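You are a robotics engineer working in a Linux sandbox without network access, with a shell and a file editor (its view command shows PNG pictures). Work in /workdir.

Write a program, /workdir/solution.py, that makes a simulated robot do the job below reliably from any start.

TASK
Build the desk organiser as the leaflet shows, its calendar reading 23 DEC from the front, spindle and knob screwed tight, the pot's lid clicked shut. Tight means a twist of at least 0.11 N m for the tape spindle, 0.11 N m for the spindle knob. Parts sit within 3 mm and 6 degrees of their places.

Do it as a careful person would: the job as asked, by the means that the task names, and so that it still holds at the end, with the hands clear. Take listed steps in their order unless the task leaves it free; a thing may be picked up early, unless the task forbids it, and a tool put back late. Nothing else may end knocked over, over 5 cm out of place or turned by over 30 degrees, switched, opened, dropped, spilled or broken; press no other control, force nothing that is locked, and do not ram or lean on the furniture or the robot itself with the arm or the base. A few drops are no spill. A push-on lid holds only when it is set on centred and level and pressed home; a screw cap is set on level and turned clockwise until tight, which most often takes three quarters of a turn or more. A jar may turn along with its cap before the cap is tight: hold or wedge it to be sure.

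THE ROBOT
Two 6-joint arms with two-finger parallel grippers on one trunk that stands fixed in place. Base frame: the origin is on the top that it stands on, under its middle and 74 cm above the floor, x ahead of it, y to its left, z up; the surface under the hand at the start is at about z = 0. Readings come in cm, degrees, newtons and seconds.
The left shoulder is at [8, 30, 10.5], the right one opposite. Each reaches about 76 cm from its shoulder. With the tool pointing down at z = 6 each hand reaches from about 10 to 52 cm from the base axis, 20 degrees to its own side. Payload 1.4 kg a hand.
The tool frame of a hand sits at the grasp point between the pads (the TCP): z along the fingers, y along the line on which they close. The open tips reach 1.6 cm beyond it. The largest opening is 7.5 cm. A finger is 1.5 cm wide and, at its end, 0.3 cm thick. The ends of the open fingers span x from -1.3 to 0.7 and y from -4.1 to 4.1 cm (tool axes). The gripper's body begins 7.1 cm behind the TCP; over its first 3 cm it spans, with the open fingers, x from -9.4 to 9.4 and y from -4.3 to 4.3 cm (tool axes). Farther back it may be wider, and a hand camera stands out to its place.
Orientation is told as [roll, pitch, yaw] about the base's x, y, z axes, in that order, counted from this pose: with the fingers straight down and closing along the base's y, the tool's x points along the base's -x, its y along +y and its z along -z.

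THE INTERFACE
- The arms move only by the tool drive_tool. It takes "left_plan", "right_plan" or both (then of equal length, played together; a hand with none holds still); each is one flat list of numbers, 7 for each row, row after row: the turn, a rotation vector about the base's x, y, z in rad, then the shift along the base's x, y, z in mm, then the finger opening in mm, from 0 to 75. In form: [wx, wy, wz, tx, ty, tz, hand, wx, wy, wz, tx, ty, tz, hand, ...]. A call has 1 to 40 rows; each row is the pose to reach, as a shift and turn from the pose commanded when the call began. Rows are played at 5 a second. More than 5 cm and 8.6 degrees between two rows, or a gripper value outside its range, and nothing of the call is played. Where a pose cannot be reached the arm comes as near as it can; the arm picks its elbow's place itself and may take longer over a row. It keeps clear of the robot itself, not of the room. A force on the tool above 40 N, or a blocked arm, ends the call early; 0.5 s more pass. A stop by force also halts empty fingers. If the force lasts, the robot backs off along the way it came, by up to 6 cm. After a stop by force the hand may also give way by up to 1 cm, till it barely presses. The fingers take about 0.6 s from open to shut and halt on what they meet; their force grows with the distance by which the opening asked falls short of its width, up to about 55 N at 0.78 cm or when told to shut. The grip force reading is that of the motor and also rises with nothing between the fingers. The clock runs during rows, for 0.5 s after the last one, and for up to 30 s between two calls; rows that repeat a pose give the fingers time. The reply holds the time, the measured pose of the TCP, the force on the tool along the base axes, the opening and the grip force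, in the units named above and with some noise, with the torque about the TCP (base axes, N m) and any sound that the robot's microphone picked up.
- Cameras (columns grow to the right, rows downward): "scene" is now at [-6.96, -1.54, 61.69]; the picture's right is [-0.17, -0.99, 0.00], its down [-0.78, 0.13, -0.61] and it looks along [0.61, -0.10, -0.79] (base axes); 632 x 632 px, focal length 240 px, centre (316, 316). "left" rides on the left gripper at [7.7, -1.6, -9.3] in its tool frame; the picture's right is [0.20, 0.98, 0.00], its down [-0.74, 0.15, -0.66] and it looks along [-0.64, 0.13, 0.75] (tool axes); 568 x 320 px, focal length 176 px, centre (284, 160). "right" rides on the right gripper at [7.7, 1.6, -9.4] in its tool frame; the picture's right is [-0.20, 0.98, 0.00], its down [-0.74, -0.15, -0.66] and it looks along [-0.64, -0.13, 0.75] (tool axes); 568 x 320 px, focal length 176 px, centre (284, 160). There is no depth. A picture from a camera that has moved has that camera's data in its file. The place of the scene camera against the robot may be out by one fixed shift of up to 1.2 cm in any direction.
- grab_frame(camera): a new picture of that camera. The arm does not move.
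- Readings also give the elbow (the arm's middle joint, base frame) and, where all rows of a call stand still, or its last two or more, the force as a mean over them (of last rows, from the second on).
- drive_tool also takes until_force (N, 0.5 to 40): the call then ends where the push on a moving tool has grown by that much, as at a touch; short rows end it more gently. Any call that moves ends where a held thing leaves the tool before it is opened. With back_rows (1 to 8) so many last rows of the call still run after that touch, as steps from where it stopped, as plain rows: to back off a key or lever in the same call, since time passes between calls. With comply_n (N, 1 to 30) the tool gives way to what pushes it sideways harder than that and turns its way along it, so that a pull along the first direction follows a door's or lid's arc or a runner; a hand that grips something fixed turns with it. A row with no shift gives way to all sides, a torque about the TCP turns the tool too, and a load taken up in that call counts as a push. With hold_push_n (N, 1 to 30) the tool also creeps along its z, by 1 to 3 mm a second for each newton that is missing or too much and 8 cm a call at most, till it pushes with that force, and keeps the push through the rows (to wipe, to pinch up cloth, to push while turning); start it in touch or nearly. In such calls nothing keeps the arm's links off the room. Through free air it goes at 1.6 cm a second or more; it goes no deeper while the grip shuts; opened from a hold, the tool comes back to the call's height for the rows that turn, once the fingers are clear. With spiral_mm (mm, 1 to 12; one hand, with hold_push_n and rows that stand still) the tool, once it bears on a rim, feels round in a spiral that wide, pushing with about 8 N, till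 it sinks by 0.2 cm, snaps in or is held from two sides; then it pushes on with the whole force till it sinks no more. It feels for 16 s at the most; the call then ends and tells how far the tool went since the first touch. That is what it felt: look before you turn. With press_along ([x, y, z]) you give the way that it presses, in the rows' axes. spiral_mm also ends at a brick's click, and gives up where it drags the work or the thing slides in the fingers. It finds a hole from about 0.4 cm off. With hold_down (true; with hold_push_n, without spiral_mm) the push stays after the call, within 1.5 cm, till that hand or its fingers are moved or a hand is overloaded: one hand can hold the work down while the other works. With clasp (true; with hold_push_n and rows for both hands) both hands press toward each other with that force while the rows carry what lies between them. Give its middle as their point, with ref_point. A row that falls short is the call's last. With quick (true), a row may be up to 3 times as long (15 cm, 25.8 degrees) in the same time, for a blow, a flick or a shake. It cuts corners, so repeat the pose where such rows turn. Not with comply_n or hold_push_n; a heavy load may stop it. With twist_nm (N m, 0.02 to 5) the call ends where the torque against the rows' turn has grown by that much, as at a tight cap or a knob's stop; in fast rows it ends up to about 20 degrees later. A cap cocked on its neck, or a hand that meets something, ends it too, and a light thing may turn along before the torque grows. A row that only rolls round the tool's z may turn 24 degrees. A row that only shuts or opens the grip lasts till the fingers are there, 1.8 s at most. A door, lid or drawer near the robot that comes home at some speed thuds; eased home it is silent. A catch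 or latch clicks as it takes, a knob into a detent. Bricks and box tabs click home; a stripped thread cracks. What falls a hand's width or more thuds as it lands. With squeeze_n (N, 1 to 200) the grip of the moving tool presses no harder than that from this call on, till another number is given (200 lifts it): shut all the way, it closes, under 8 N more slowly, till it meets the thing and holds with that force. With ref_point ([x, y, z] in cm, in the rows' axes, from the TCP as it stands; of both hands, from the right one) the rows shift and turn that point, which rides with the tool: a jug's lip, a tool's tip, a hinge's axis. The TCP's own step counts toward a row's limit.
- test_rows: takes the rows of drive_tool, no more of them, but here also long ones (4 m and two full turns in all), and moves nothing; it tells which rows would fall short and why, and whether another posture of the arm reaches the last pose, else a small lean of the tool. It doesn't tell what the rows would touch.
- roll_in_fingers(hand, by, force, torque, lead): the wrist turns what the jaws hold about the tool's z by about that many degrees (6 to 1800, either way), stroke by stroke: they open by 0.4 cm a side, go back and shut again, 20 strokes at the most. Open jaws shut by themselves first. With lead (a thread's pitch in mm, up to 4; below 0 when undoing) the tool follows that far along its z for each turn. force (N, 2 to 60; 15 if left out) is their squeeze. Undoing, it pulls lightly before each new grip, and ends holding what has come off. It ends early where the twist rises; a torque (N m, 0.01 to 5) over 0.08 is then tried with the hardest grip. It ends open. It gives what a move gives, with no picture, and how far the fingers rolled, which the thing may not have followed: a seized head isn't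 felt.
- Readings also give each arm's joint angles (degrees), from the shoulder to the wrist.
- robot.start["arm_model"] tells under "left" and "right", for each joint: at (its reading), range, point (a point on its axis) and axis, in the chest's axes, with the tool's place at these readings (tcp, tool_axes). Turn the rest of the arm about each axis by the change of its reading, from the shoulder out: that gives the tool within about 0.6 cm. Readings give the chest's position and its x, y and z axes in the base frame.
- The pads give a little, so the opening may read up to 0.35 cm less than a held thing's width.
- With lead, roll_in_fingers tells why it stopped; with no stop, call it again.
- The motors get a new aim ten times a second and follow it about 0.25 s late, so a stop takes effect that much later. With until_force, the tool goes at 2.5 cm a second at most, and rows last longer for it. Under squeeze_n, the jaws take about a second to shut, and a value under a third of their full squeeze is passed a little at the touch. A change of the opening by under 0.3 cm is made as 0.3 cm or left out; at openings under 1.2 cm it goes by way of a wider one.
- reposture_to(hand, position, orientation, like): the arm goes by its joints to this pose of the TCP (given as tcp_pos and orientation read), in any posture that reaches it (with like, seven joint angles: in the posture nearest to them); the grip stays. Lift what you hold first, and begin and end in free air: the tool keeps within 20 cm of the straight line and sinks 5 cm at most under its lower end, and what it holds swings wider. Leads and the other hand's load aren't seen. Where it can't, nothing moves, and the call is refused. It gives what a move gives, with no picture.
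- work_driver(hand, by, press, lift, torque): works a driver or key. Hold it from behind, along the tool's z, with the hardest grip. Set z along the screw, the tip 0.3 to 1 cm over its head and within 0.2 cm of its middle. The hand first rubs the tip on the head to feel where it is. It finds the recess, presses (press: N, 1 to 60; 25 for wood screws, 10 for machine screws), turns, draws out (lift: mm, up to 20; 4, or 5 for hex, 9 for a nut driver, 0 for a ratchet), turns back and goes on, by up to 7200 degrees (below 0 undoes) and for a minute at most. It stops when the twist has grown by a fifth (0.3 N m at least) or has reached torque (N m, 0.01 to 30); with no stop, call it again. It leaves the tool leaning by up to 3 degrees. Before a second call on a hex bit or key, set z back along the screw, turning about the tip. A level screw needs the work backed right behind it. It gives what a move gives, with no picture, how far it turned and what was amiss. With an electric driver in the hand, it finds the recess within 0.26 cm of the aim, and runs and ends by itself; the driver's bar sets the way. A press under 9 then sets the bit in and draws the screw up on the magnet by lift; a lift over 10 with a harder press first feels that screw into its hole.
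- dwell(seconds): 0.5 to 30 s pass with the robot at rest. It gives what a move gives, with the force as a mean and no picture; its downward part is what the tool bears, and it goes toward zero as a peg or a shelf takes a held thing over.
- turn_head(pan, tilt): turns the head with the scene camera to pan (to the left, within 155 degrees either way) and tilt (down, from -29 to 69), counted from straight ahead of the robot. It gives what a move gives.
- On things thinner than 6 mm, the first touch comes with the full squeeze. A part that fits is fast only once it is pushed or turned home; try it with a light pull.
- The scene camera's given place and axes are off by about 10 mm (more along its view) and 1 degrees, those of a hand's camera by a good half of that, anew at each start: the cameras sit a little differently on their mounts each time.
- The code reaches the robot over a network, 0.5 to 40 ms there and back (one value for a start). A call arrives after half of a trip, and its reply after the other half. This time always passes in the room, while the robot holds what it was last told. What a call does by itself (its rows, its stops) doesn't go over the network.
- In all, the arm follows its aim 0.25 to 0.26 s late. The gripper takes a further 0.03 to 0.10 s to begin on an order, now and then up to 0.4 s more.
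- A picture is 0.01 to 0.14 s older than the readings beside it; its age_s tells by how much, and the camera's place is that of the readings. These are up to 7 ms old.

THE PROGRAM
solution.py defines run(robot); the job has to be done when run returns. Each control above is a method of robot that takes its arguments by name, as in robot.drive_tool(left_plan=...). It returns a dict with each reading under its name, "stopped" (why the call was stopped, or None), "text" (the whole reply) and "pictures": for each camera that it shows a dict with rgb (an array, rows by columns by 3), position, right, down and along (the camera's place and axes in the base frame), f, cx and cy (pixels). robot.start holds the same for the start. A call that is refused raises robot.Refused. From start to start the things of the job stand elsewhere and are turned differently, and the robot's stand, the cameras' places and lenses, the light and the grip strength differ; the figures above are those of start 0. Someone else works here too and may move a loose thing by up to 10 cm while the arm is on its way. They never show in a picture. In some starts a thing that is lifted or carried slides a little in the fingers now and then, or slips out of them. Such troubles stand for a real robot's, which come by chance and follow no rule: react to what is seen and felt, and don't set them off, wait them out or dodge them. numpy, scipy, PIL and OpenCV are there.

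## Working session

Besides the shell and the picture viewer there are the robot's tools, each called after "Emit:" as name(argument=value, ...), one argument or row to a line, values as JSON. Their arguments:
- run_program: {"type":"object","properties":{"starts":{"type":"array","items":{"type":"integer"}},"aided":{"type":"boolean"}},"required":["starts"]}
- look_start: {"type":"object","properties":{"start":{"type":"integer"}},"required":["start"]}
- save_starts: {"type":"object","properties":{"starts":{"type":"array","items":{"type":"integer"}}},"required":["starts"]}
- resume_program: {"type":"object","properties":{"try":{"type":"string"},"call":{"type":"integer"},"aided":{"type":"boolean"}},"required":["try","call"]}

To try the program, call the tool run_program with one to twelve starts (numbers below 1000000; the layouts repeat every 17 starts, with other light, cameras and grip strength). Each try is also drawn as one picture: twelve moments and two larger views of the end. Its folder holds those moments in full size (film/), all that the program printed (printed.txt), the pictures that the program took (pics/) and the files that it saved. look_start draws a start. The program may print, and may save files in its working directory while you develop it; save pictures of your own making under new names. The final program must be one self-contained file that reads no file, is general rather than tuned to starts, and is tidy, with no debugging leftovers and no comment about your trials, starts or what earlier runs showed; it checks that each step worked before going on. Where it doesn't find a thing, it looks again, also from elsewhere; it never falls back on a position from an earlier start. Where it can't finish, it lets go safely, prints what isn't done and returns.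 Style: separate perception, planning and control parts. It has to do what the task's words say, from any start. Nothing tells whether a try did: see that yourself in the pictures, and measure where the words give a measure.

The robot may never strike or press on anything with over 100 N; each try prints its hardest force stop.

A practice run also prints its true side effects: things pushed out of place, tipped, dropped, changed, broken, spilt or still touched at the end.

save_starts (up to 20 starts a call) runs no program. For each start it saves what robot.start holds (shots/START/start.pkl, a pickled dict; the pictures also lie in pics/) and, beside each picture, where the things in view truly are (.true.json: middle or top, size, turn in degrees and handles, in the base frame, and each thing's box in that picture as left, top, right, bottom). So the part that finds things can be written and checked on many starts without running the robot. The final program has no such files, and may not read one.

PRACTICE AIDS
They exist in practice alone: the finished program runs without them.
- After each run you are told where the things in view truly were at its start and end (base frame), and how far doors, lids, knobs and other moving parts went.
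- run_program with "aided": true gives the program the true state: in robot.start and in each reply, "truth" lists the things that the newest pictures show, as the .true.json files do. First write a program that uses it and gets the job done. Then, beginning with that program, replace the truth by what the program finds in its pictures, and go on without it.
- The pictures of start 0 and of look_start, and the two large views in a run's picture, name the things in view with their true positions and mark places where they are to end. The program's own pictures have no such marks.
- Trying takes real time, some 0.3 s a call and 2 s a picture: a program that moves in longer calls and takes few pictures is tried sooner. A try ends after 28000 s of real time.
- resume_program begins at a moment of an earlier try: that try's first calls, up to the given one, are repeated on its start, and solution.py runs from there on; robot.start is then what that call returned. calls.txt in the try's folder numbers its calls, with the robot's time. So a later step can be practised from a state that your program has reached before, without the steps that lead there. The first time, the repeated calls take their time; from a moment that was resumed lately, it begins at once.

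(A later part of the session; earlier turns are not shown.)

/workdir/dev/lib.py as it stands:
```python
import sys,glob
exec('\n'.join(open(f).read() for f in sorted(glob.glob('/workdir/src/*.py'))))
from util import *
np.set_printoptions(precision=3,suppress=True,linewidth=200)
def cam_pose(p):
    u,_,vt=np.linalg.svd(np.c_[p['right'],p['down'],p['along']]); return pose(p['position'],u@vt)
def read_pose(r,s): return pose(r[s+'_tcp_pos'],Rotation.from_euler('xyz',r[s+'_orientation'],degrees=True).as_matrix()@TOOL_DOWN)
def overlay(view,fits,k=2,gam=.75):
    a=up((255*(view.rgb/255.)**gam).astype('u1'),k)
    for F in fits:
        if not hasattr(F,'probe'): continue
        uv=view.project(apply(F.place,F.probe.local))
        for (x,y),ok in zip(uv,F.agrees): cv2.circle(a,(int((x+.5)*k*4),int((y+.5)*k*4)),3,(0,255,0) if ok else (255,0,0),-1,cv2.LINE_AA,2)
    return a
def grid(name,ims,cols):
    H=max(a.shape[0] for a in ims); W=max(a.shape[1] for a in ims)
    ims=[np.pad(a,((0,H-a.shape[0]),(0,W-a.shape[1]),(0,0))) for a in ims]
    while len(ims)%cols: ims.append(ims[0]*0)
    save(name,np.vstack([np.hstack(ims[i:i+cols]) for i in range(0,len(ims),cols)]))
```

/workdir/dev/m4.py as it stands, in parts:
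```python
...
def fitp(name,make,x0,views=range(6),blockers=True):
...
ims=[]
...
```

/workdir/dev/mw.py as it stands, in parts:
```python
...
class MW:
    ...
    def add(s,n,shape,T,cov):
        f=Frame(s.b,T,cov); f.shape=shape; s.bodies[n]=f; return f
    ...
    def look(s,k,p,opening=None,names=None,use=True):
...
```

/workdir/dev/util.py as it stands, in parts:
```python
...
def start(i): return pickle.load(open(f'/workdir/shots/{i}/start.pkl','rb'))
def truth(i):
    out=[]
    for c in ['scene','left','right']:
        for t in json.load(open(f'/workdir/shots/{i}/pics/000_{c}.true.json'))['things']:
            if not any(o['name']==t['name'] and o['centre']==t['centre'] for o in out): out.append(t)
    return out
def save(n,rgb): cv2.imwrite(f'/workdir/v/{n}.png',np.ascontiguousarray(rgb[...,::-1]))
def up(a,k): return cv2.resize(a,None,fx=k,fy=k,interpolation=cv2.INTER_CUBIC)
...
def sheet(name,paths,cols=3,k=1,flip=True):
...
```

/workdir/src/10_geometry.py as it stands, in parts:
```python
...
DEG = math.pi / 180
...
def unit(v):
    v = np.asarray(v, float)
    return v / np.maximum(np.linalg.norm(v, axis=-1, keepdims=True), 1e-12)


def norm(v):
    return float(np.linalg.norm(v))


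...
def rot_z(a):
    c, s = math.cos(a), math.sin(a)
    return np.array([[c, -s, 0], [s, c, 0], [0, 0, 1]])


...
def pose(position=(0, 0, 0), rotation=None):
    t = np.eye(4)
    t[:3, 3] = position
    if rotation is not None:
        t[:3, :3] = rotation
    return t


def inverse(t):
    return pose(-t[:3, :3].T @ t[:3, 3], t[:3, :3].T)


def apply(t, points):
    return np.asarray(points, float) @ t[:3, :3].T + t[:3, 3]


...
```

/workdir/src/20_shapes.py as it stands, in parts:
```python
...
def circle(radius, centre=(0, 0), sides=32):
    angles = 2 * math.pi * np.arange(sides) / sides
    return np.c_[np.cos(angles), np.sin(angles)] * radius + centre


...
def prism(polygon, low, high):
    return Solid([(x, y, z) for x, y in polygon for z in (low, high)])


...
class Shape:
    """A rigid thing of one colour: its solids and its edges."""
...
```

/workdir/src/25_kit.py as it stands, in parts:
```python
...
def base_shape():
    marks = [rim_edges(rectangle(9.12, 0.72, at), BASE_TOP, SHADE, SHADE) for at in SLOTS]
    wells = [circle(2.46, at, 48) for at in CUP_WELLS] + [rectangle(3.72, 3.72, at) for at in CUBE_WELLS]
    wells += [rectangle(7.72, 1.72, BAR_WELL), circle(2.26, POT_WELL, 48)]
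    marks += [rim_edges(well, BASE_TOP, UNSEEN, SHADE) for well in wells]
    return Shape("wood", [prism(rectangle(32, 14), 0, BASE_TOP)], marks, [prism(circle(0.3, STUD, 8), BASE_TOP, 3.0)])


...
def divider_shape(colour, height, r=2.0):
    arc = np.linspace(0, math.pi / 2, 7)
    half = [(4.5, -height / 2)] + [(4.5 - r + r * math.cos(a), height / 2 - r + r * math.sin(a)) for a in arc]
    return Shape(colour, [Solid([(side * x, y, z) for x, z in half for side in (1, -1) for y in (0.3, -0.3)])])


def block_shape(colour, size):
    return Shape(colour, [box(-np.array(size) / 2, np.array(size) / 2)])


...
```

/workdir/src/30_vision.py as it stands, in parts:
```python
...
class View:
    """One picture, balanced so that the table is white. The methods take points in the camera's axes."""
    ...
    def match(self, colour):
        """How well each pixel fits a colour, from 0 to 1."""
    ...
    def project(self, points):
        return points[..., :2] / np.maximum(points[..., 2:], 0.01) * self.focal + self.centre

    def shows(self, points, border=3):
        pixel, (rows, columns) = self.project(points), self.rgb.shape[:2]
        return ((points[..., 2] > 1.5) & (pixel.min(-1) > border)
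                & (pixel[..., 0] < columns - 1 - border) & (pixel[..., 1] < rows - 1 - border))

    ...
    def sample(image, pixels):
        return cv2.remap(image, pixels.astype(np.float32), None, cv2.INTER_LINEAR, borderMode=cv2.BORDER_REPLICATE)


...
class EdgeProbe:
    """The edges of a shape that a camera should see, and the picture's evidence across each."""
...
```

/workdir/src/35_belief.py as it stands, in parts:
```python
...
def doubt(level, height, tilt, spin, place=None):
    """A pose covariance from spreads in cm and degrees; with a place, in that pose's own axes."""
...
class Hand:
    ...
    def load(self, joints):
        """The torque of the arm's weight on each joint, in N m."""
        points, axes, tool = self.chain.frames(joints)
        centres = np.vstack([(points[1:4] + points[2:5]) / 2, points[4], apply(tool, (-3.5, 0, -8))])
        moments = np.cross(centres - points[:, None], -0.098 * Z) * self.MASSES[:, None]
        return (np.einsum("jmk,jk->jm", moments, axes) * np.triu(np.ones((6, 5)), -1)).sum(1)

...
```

View /workdir/v/a.png

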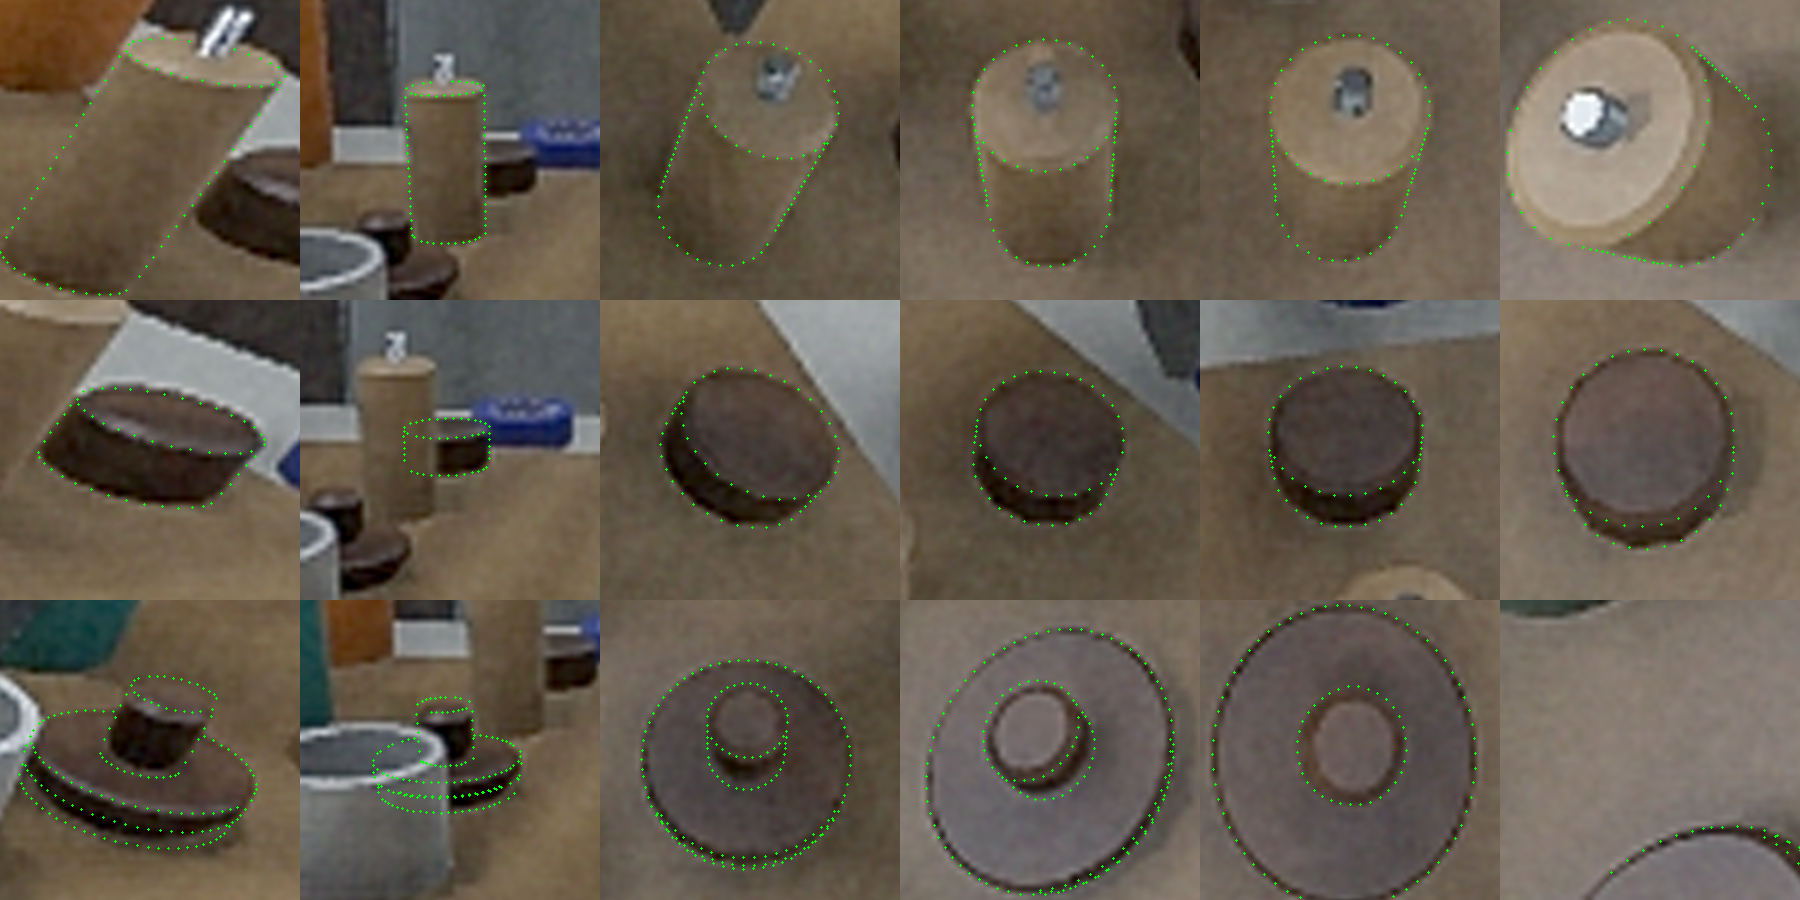

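```bash
cd /workdir/dev; python3 - <<'E'
import sys
from util import *
seen={}
for i in range(17):
    for t in truth(i): seen.setdefault(t['name'],t)
for t in seen.values(): print({k:v for k,v in t.items() if k!='box'})
E
sed -i '/^o=\[\]/,$d' m4.py; sed -i '/^print(/d' m4.py; cat > m5.py <<'E'
from m4 import *
def lid(x): return Shape("brown", [prism(circle(x[6]), x[2], x[3]), prism(circle(x[4]), x[3], x[5])]),pose([x[0],x[1],.8])
fitp('lid',lid,[31.5,-45.4,.5,.9,.68,2.15,2.2])
# rectified views of the base from the calibration run
D=pickle.load(open('c3.pkl','rb')); print(D[0].keys())
B=pose([29.1,-16,0],rot_z(-92*DEG))
sh=base_shape(); ims=[]
studs=[]
for d in D:
    if d['tag']!='cal' or d['inl']<.8: continue
    v=View(d['side'],d['pic']); Zp=inverse(d['C'])@B
    F=Fit(v,sh,Zp,doubt(.3,.3,.5,.5),d['C'][2,:3],[]); d['Z']=F.place; d['v']=v; d['q']=F.quality
D=[d for d in D if d.get('q',0)>.7]
pickle.dump([(d['side'],d['pic'],d['Z']) for d in D],open('m5.pkl','wb'))
D.sort(key=lambda d:norm(apply(d['Z'],[12.7,-3.6,2])) if d['v'].shows(apply(d['Z'],[12.7,-3.6,2]),30) else 99)
stud=Shape('wood',[prism(circle(.3,STUD,16),1.8,2.9)])
for d in D[:12]:
    v=d['v']; a=up((255*(v.rgb/255.)**.7).astype('u1'),8); pr=EdgeProbe(v,stud,d['Z'],d['C'][2,:3],[])
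    for x,y in v.project(apply(d['Z'],pr.local)): cv2.circle(a,(int((x+.5)*8),int((y+.5)*8)),1,(255,0,0),-1)
    c=(v.project(apply(d['Z'],[12.7,-3.6,2.3]))*8).astype(int); ims.append(a[c[1]-120:c[1]+120,c[0]-120:c[0]+120])
grid('a',ims,6)
# depth: brightness profile down the far wall
for name,pts,nrm in (('cube',[[x,.06,0] for x in np.linspace(0,2.4,9)],-Y),('bar',[[x,-4.54,0] for x in np.linspace(-3,1,9)],-Y),('cup',[[4.7+2.46*np.cos(a),3.8+2.46*np.sin(a),0] for a in np.linspace(1.2,1.9,9)],-Y),('pot',[[6.6+2.26*np.cos(a),-3.6+2.26*np.sin(a),0] for a in np.linspace(1.2,1.9,9)],-Y),('slot',[[-6.-0,y,0] for y in (-1.6,-4.8,1.6)],-X)):
    zs=np.arange(2.1,.1,-.05); prof=[]
    for d in D:
        P=np.array(pts)[:,None]+zs[:,None]*Z; eye=inverse(d['Z'])[:3,3]; r=unit(eye-P[len(P)//2,0]); Q=apply(d['Z'],P)
        if r@nrm>.4 and d['v'].shows(Q).all() and (name!='slot' or abs(r[1])<.12):
            g=d['v'].sample(d['v'].balanced,d['v'].project(Q)); m=d['v'].sample(d['v'].match('wood'),d['v'].project(Q))
            if m[:,:3].mean()>.7: prof.append(g.mean((0,2))/g[:,:3].mean())
    print(name,len(prof),' '.join('%.2f:%d'%(z,100*p) for z,p in zip(zs,np.median(prof,0))) if prof else '')
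E
OMP_NUM_THREADS=1 python3 m5.py
```

```text
{'name': 'organiser base', 'centre': [28.4, -18.3, 1.5], 'size': [32.0, 14.0, 3.0], 'yaw': -89.0, 'tilt': 0, 'foot_top_z': [0.0, 3.0]}
{'name': 'letter divider', 'centre': [34.8, 32.1, 2.9], 'size': [9.0, 0.6, 5.0], 'yaw': -94.0, 'tilt': 0, 'foot_top_z': [0.4, 5.4]}
{'name': 'pencil cup', 'centre': [39.3, -48.5, 5.3], 'size': [4.8, 4.8, 9.0], 'yaw': 90.0, 'tilt': 0, 'foot_top_z': [0.8, 9.8]}
{'name': 'date cube', 'centre': [40.3, -12.2, 1.8], 'size': [3.6, 3.6, 3.6], 'yaw': -155.0, 'tilt': 0, 'foot_top_z': [0.0, 3.6]}
{'name': 'month bar', 'centre': [23.1, 20.0, 3.1], 'size': [7.6, 1.6, 1.6], 'yaw': -94.0, 'tilt': 0, 'foot_top_z': [2.3, 3.9]}
{'name': 'clip pot', 'centre': [31.5, -39.2, 2.4], 'size': [4.4, 4.4, 3.2], 'yaw': 90.0, 'tilt': 0, 'foot_top_z': [0.8, 4.0]}
{'name': 'tape roll', 'centre': [20.5, -54.0, 1.6], 'size': [4.6, 4.6, 1.5], 'yaw': -178.0, 'tilt': 0, 'foot_top_z': [0.8, 2.3]}
{'name': 'clip pot lid', 'centre': [31.5, -45.4, 2.1], 'size': [4.4, 4.4, 2.5], 'yaw': 90.0, 'tilt': 0, 'foot_top_z': [0.8, 3.3]}
{'name': 'tape spindle', 'centre': [31.5, -51.6, 3.8], 'size': [2.6, 2.6, 5.9], 'yaw': 90.0, 'tilt': 0, 'foot_top_z': [0.8, 6.7]}
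lid [ 31.494 -45.396   0.562   0.92    0.799   2.273   2.232] +- [0.005 0.004 0.021 0.009 0.006 0.015 0.004]
dict_keys(['k', 'side', 'tag', 'C', 'H', 'N', 'T', 'cmd', 'r', 'inl'])Traceback (most recent call last):
  File "/workdir/dev/m5.py", line 11, in <module>
    v=View(d['side'],d['pic']); Zp=inverse(d['C'])@B
                     ~^^^^^^^
KeyError: 'pic'
```

View /workdir/v/a.png

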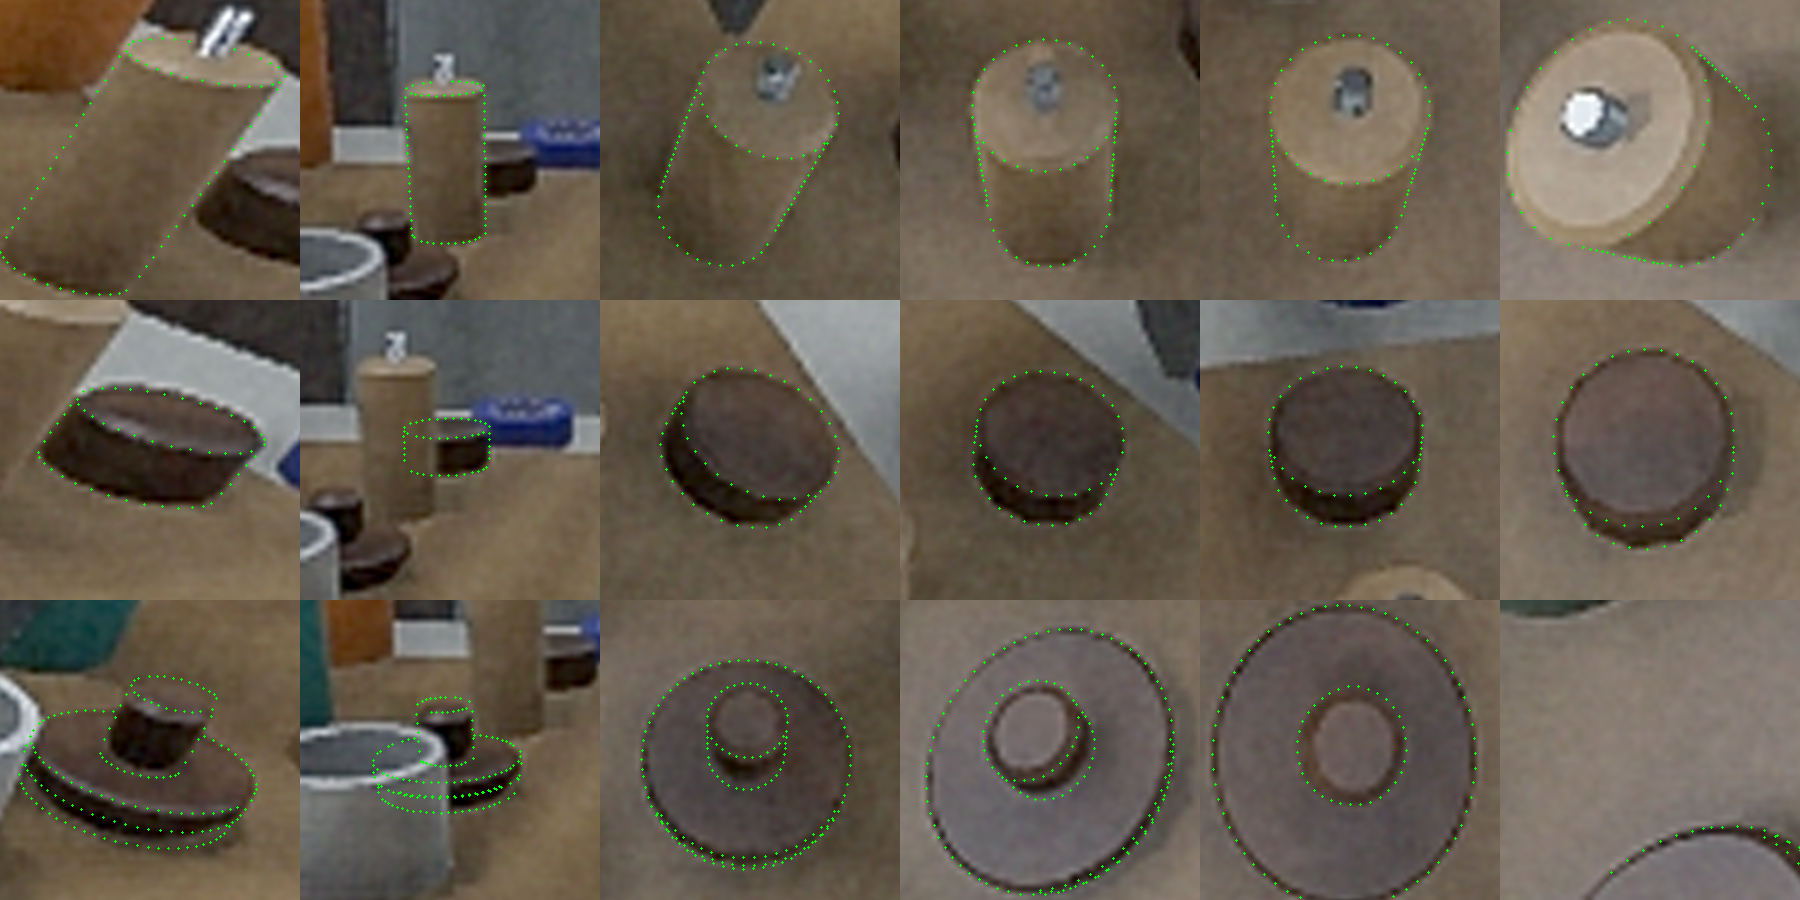

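```bash
cd /workdir/dev; sed -i "s/^B=pose/log=pickle.load(open('..\/runs\/003_start2\/log.pkl','rb'))\nfor d in D: d['pic']=log[d['k']]['pic']\nB=pose/" m5.py; OMP_NUM_THREADS=1 python3 m5.py
```

```text
lid [ 31.494 -45.396   0.562   0.92    0.799   2.273   2.232] +- [0.005 0.004 0.021 0.009 0.006 0.015 0.004]
dict_keys(['k', 'side', 'tag', 'C', 'H', 'N', 'T', 'cmd', 'r', 'inl'])
cube 16 2.10:100 2.05:100 2.00:99 1.95:98 1.90:95 1.85:86 1.80:75 1.75:63 1.70:51 1.65:40 1.60:30 1.55:24 1.50:22 1.45:25 1.40:30 1.35:37 1.30:46 1.25:56 1.20:63 1.15:70 1.10:74 1.05:76 1.00:77 0.95:78 0.90:78 0.85:78 0.80:79 0.75:79 0.70:80 0.65:80 0.60:80 0.55:81 0.50:82 0.45:82 0.40:82 0.35:83 0.30:84 0.25:84 0.20:85 0.15:85
bar 4 2.10:99 2.05:100 2.00:99 1.95:98 1.90:96 1.85:91 1.80:83 1.75:71 1.70:59 1.65:46 1.60:37 1.55:30 1.50:26 1.45:23 1.40:23 1.35:25 1.30:29 1.25:33 1.20:38 1.15:44 1.10:49 1.05:54 1.00:57 0.95:60 0.90:62 0.85:64 0.80:65 0.75:67 0.70:68 0.65:69 0.60:70 0.55:71 0.50:72 0.45:73 0.40:73 0.35:74 0.30:75 0.25:76 0.20:76 0.15:77
cup 26 2.10:99 2.05:100 2.00:100 1.95:98 1.90:95 1.85:87 1.80:75 1.75:63 1.70:51 1.65:40 1.60:32 1.55:26 1.50:23 1.45:23 1.40:25 1.35:30 1.30:38 1.25:47 1.20:56 1.15:64 1.10:70 1.05:73 1.00:75 0.95:76 0.90:76 0.85:76 0.80:77 0.75:76 0.70:76 0.65:76 0.60:76 0.55:77 0.50:77 0.45:77 0.40:77 0.35:77 0.30:78 0.25:78 0.20:78 0.15:79
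pot 8 2.10:98 2.05:100 2.00:100 1.95:100 1.90:97 1.85:91 1.80:81 1.75:68 1.70:56 1.65:43 1.60:33 1.55:28 1.50:25 1.45:24 1.40:25 1.35:26 1.30:31 1.25:37 1.20:45 1.15:53 1.10:62 1.05:69 1.00:73 0.95:75 0.90:77 0.85:80 0.80:82 0.75:83 0.70:85 0.65:86 0.60:87 0.55:88 0.50:89 0.45:90 0.40:90 0.35:91 0.30:92 0.25:93 0.20:93 0.15:94
slot 6 2.10:101 2.05:100 2.00:97 1.95:94 1.90:88 1.85:76 1.80:62 1.75:48 1.70:36 1.65:24 1.60:17 1.55:13 1.50:13 1.45:12 1.40:13 1.35:14 1.30:16 1.25:20 1.20:23 1.15:25 1.10:28 1.05:32 1.00:36 0.95:40 0.90:44 0.85:47 0.80:50 0.75:53 0.70:55 0.65:57 0.60:59 0.55:61 0.50:62 0.45:62 0.40:63 0.35:64 0.30:65 0.25:66 0.20:67 0.15:69
```

View /workdir/v/a.png

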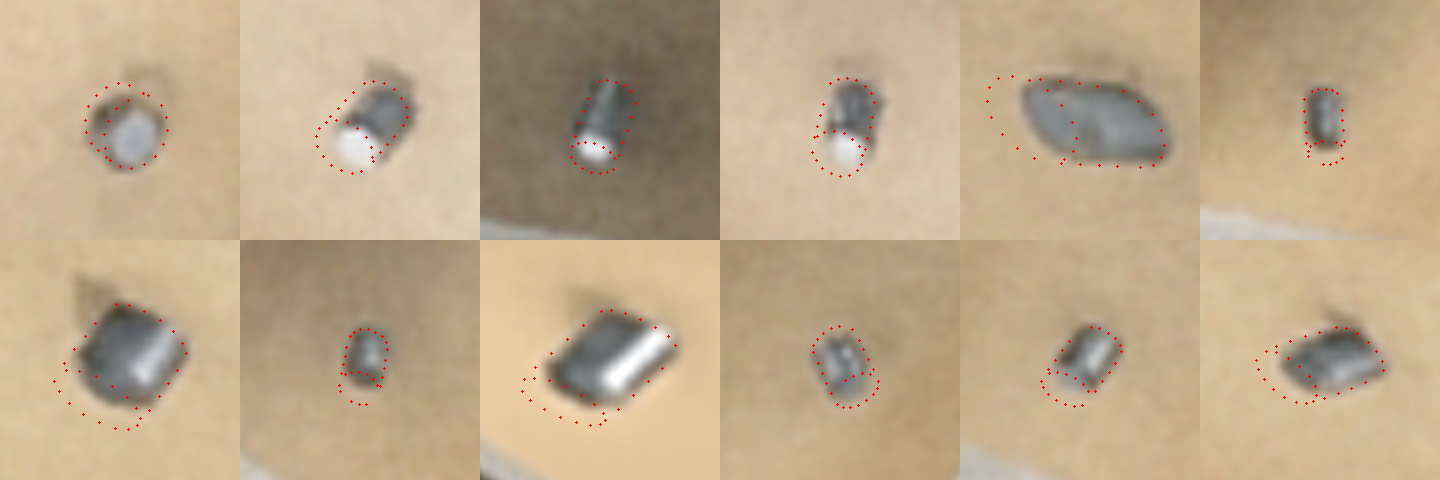

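```bash
cd /workdir/dev; ls ../runs/002_start0/pics/*.png | wc -l; python3 - <<'E'
from util import *
ps=sorted(glob.glob('../runs/002_start0/pics/*left*.png')); print(ps)
sheet('a',ps[:9],3)
E
```

```text
20
['../runs/002_start0/pics/000_left.png', '../runs/002_start0/pics/002_left.png', '../runs/002_start0/pics/030_left.png', '../runs/002_start0/pics/032_left.png', '../runs/002_start0/pics/035_left.png', '../runs/002_start0/pics/037_left.png', '../runs/002_start0/pics/040_left.png']
```

View /workdir/v/a.png

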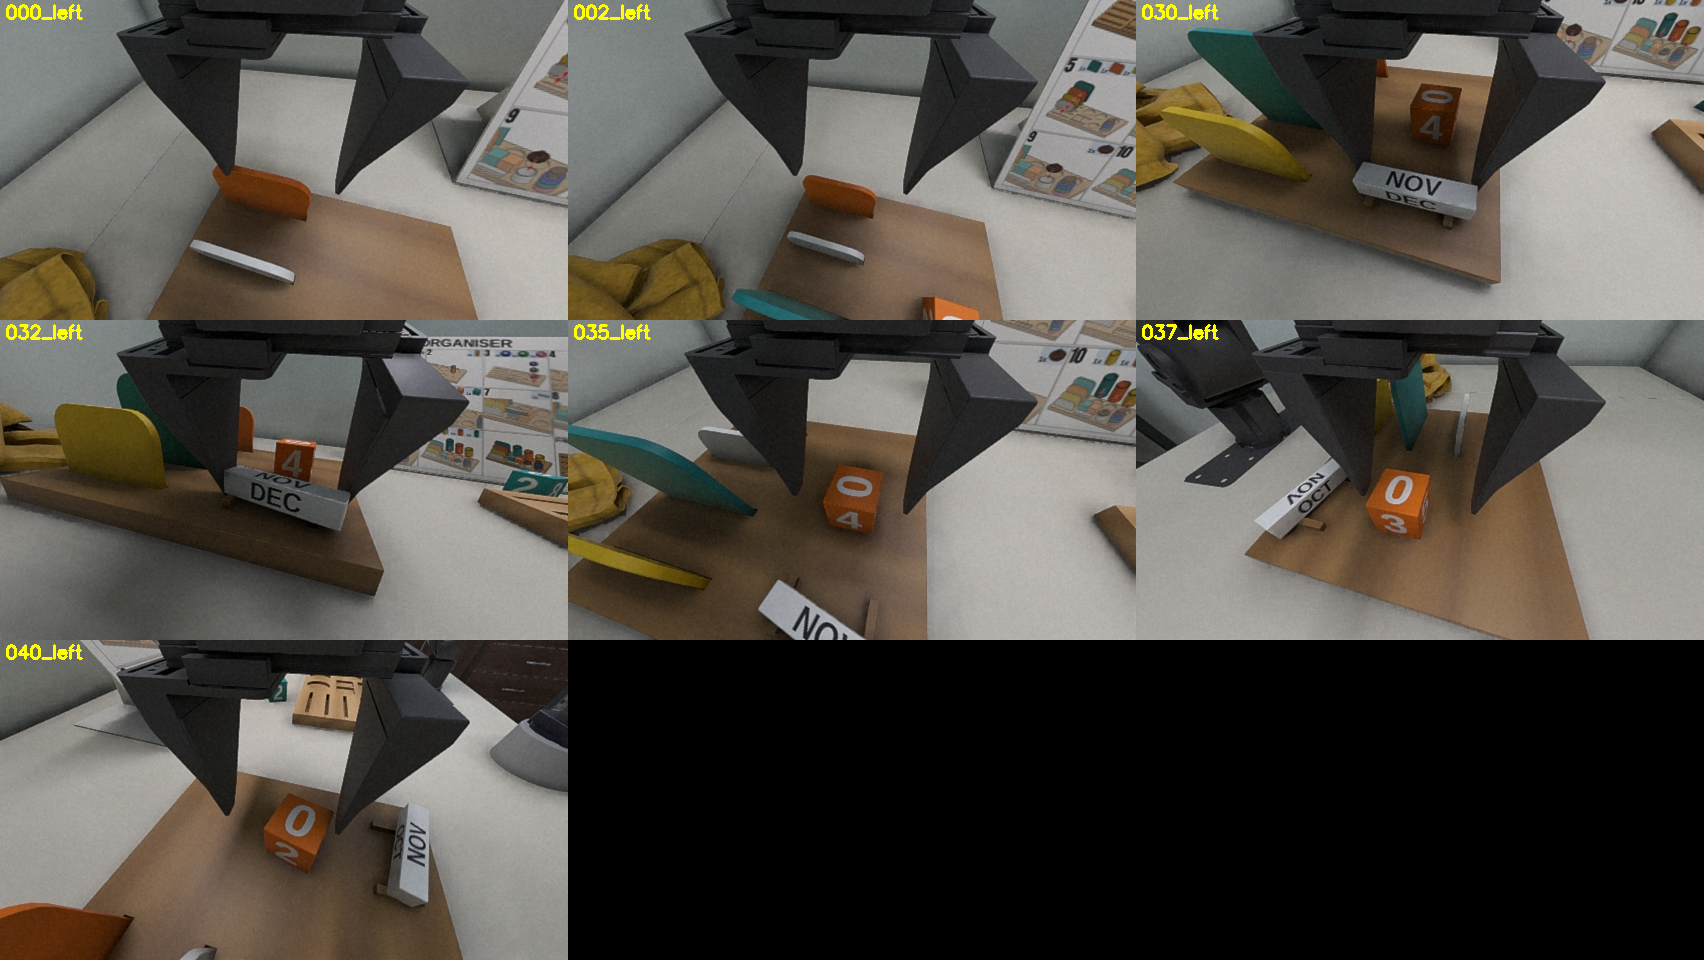

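```bash
cd /workdir/dev; cat > m6.py <<'E'
from mw import *
st=start(0); w=MW(st)
w.add('base',base_shape(),pose([28.4,-18.3,0],rot_z(-89*DEG)),doubt(.02,.005,.01,.3))
def part(n,sh,p,yaw): w.add(n,sh,pose(p,rot_z(yaw*DEG)),doubt(.04,.03,.3,.4))
part('cube',block_shape('orange',[3.6]*3),[30.5,19.4,3.4],-4); part('bar',block_shape('white',[7.6,1.6,1.6]),[23.1,20,3.1],-94)
part('t',divider_shape('teal',9.5),[29.2,32.5,5.15],-94); part('y',divider_shape('yellow',6.5),[23.7,33,3.65],-94); part('w',divider_shape('white',5),[34.8,32.1,2.9],-94); part('o',divider_shape('orange',8),[40.4,31.7,4.4],-94)
part('tc',block_shape('teal',[3.6]*3),[40.3,-12.2,1.8],-155)
ps=sorted(glob.glob('../runs/002_start0/pics/*left*.png'))
out=[];V=[]
for rnd in range(2):
  for p in [ps[i] for i in (4,2,3,5,6,1)]:
    P=pic(p); v,f=w.look('left',P,7.5)
    if rnd: print({n:(round(F.quality,2),int(F.length),round(F.surprise)) for n,F in f.items() if F.length}); out.append(overlay(v,f.values(),1.7)); V.append((P,w.c['left'].pose))
v,f=w.look('scene',st['pictures']['scene']); print({n:(round(F.quality,2),int(F.length),round(F.surprise)) for n,F in f.items() if F.length}); V.append((st['pictures']['scene'],w.c['scene'].pose))
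print(w.c['left'].local[:3,3])
for n,b in w.bodies.items(): print(n,b.pose[:3,3])
grid('a',out,2); pickle.dump(V,open('m6.pkl','wb')); save('b',overlay(v,f.values(),3)[500:1500,100:1800])
E
OMP_NUM_THREADS=1 python3 m6.py
```

```text
{'fingers': (0.98, 258, 0), 'base': (0.89, 93, 0), 'cube': (0.96, 244, 0), 'bar': (0.14, 168, 1), 't': (0.15, 461, 0), 'y': (0.47, 221, 27), 'w': (0.43, 120, 1), 'o': (0.0, 15, 0)}
{'fingers': (0.95, 258, 0), 'base': (0.9, 132, 0), 'cube': (0.22, 220, 0), 'bar': (0.38, 302, 3), 't': (0.11, 149, 0), 'y': (0.4, 373, 7), 'o': (0.02, 86, 0)}
{'fingers': (0.89, 258, 0), 'base': (0.95, 251, 1), 'cube': (0.69, 133, 0), 'bar': (0.44, 286, 2), 't': (0.09, 56, 0), 'y': (0.6, 361, 1), 'o': (0.43, 117, 0), 'tc': (0.62, 79, 0)}
{'fingers': (0.98, 258, 0), 'cube': (0.87, 311, 6), 'bar': (0.3, 236, 1), 't': (0.3, 278, 0), 'y': (0.11, 76, 0), 'w': (0.55, 140, 3)}
{'fingers': (0.99, 258, 0), 'base': (1.0, 273, 2), 'cube': (0.2, 246, 0), 'bar': (0.28, 342, 1), 'w': (0.16, 55, 0), 'o': (0.02, 125, 0), 'tc': (0.36, 81, 0)}
{'fingers': (0.99, 258, 0), 'cube': (0.91, 77, 2), 't': (0.91, 148, 0), 'w': (0.96, 246, 1), 'o': (0.8, 262, 1)}
{'base': (0.99, 831, 0), 'cube': (0.3, 89, 0), 'bar': (0.43, 105, 0), 't': (0.72, 153, 9), 'y': (0.77, 133, 1), 'w': (0.88, 96, 1), 'o': (0.53, 133, 0), 'tc': (0.83, 77, 0)}
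[ 7.078 -1.81  -8.649]
base [ 28.389 -18.311   0.001]
cube [30.604 19.335  3.358]
bar [23.1 20.   3.1]
t [29.176 32.503  5.152]
y [23.672 33.03   3.65 ]
w [34.797 32.113  2.901]
o [40.388 31.752  4.404]
tc [ 40.302 -12.188   1.795]
```

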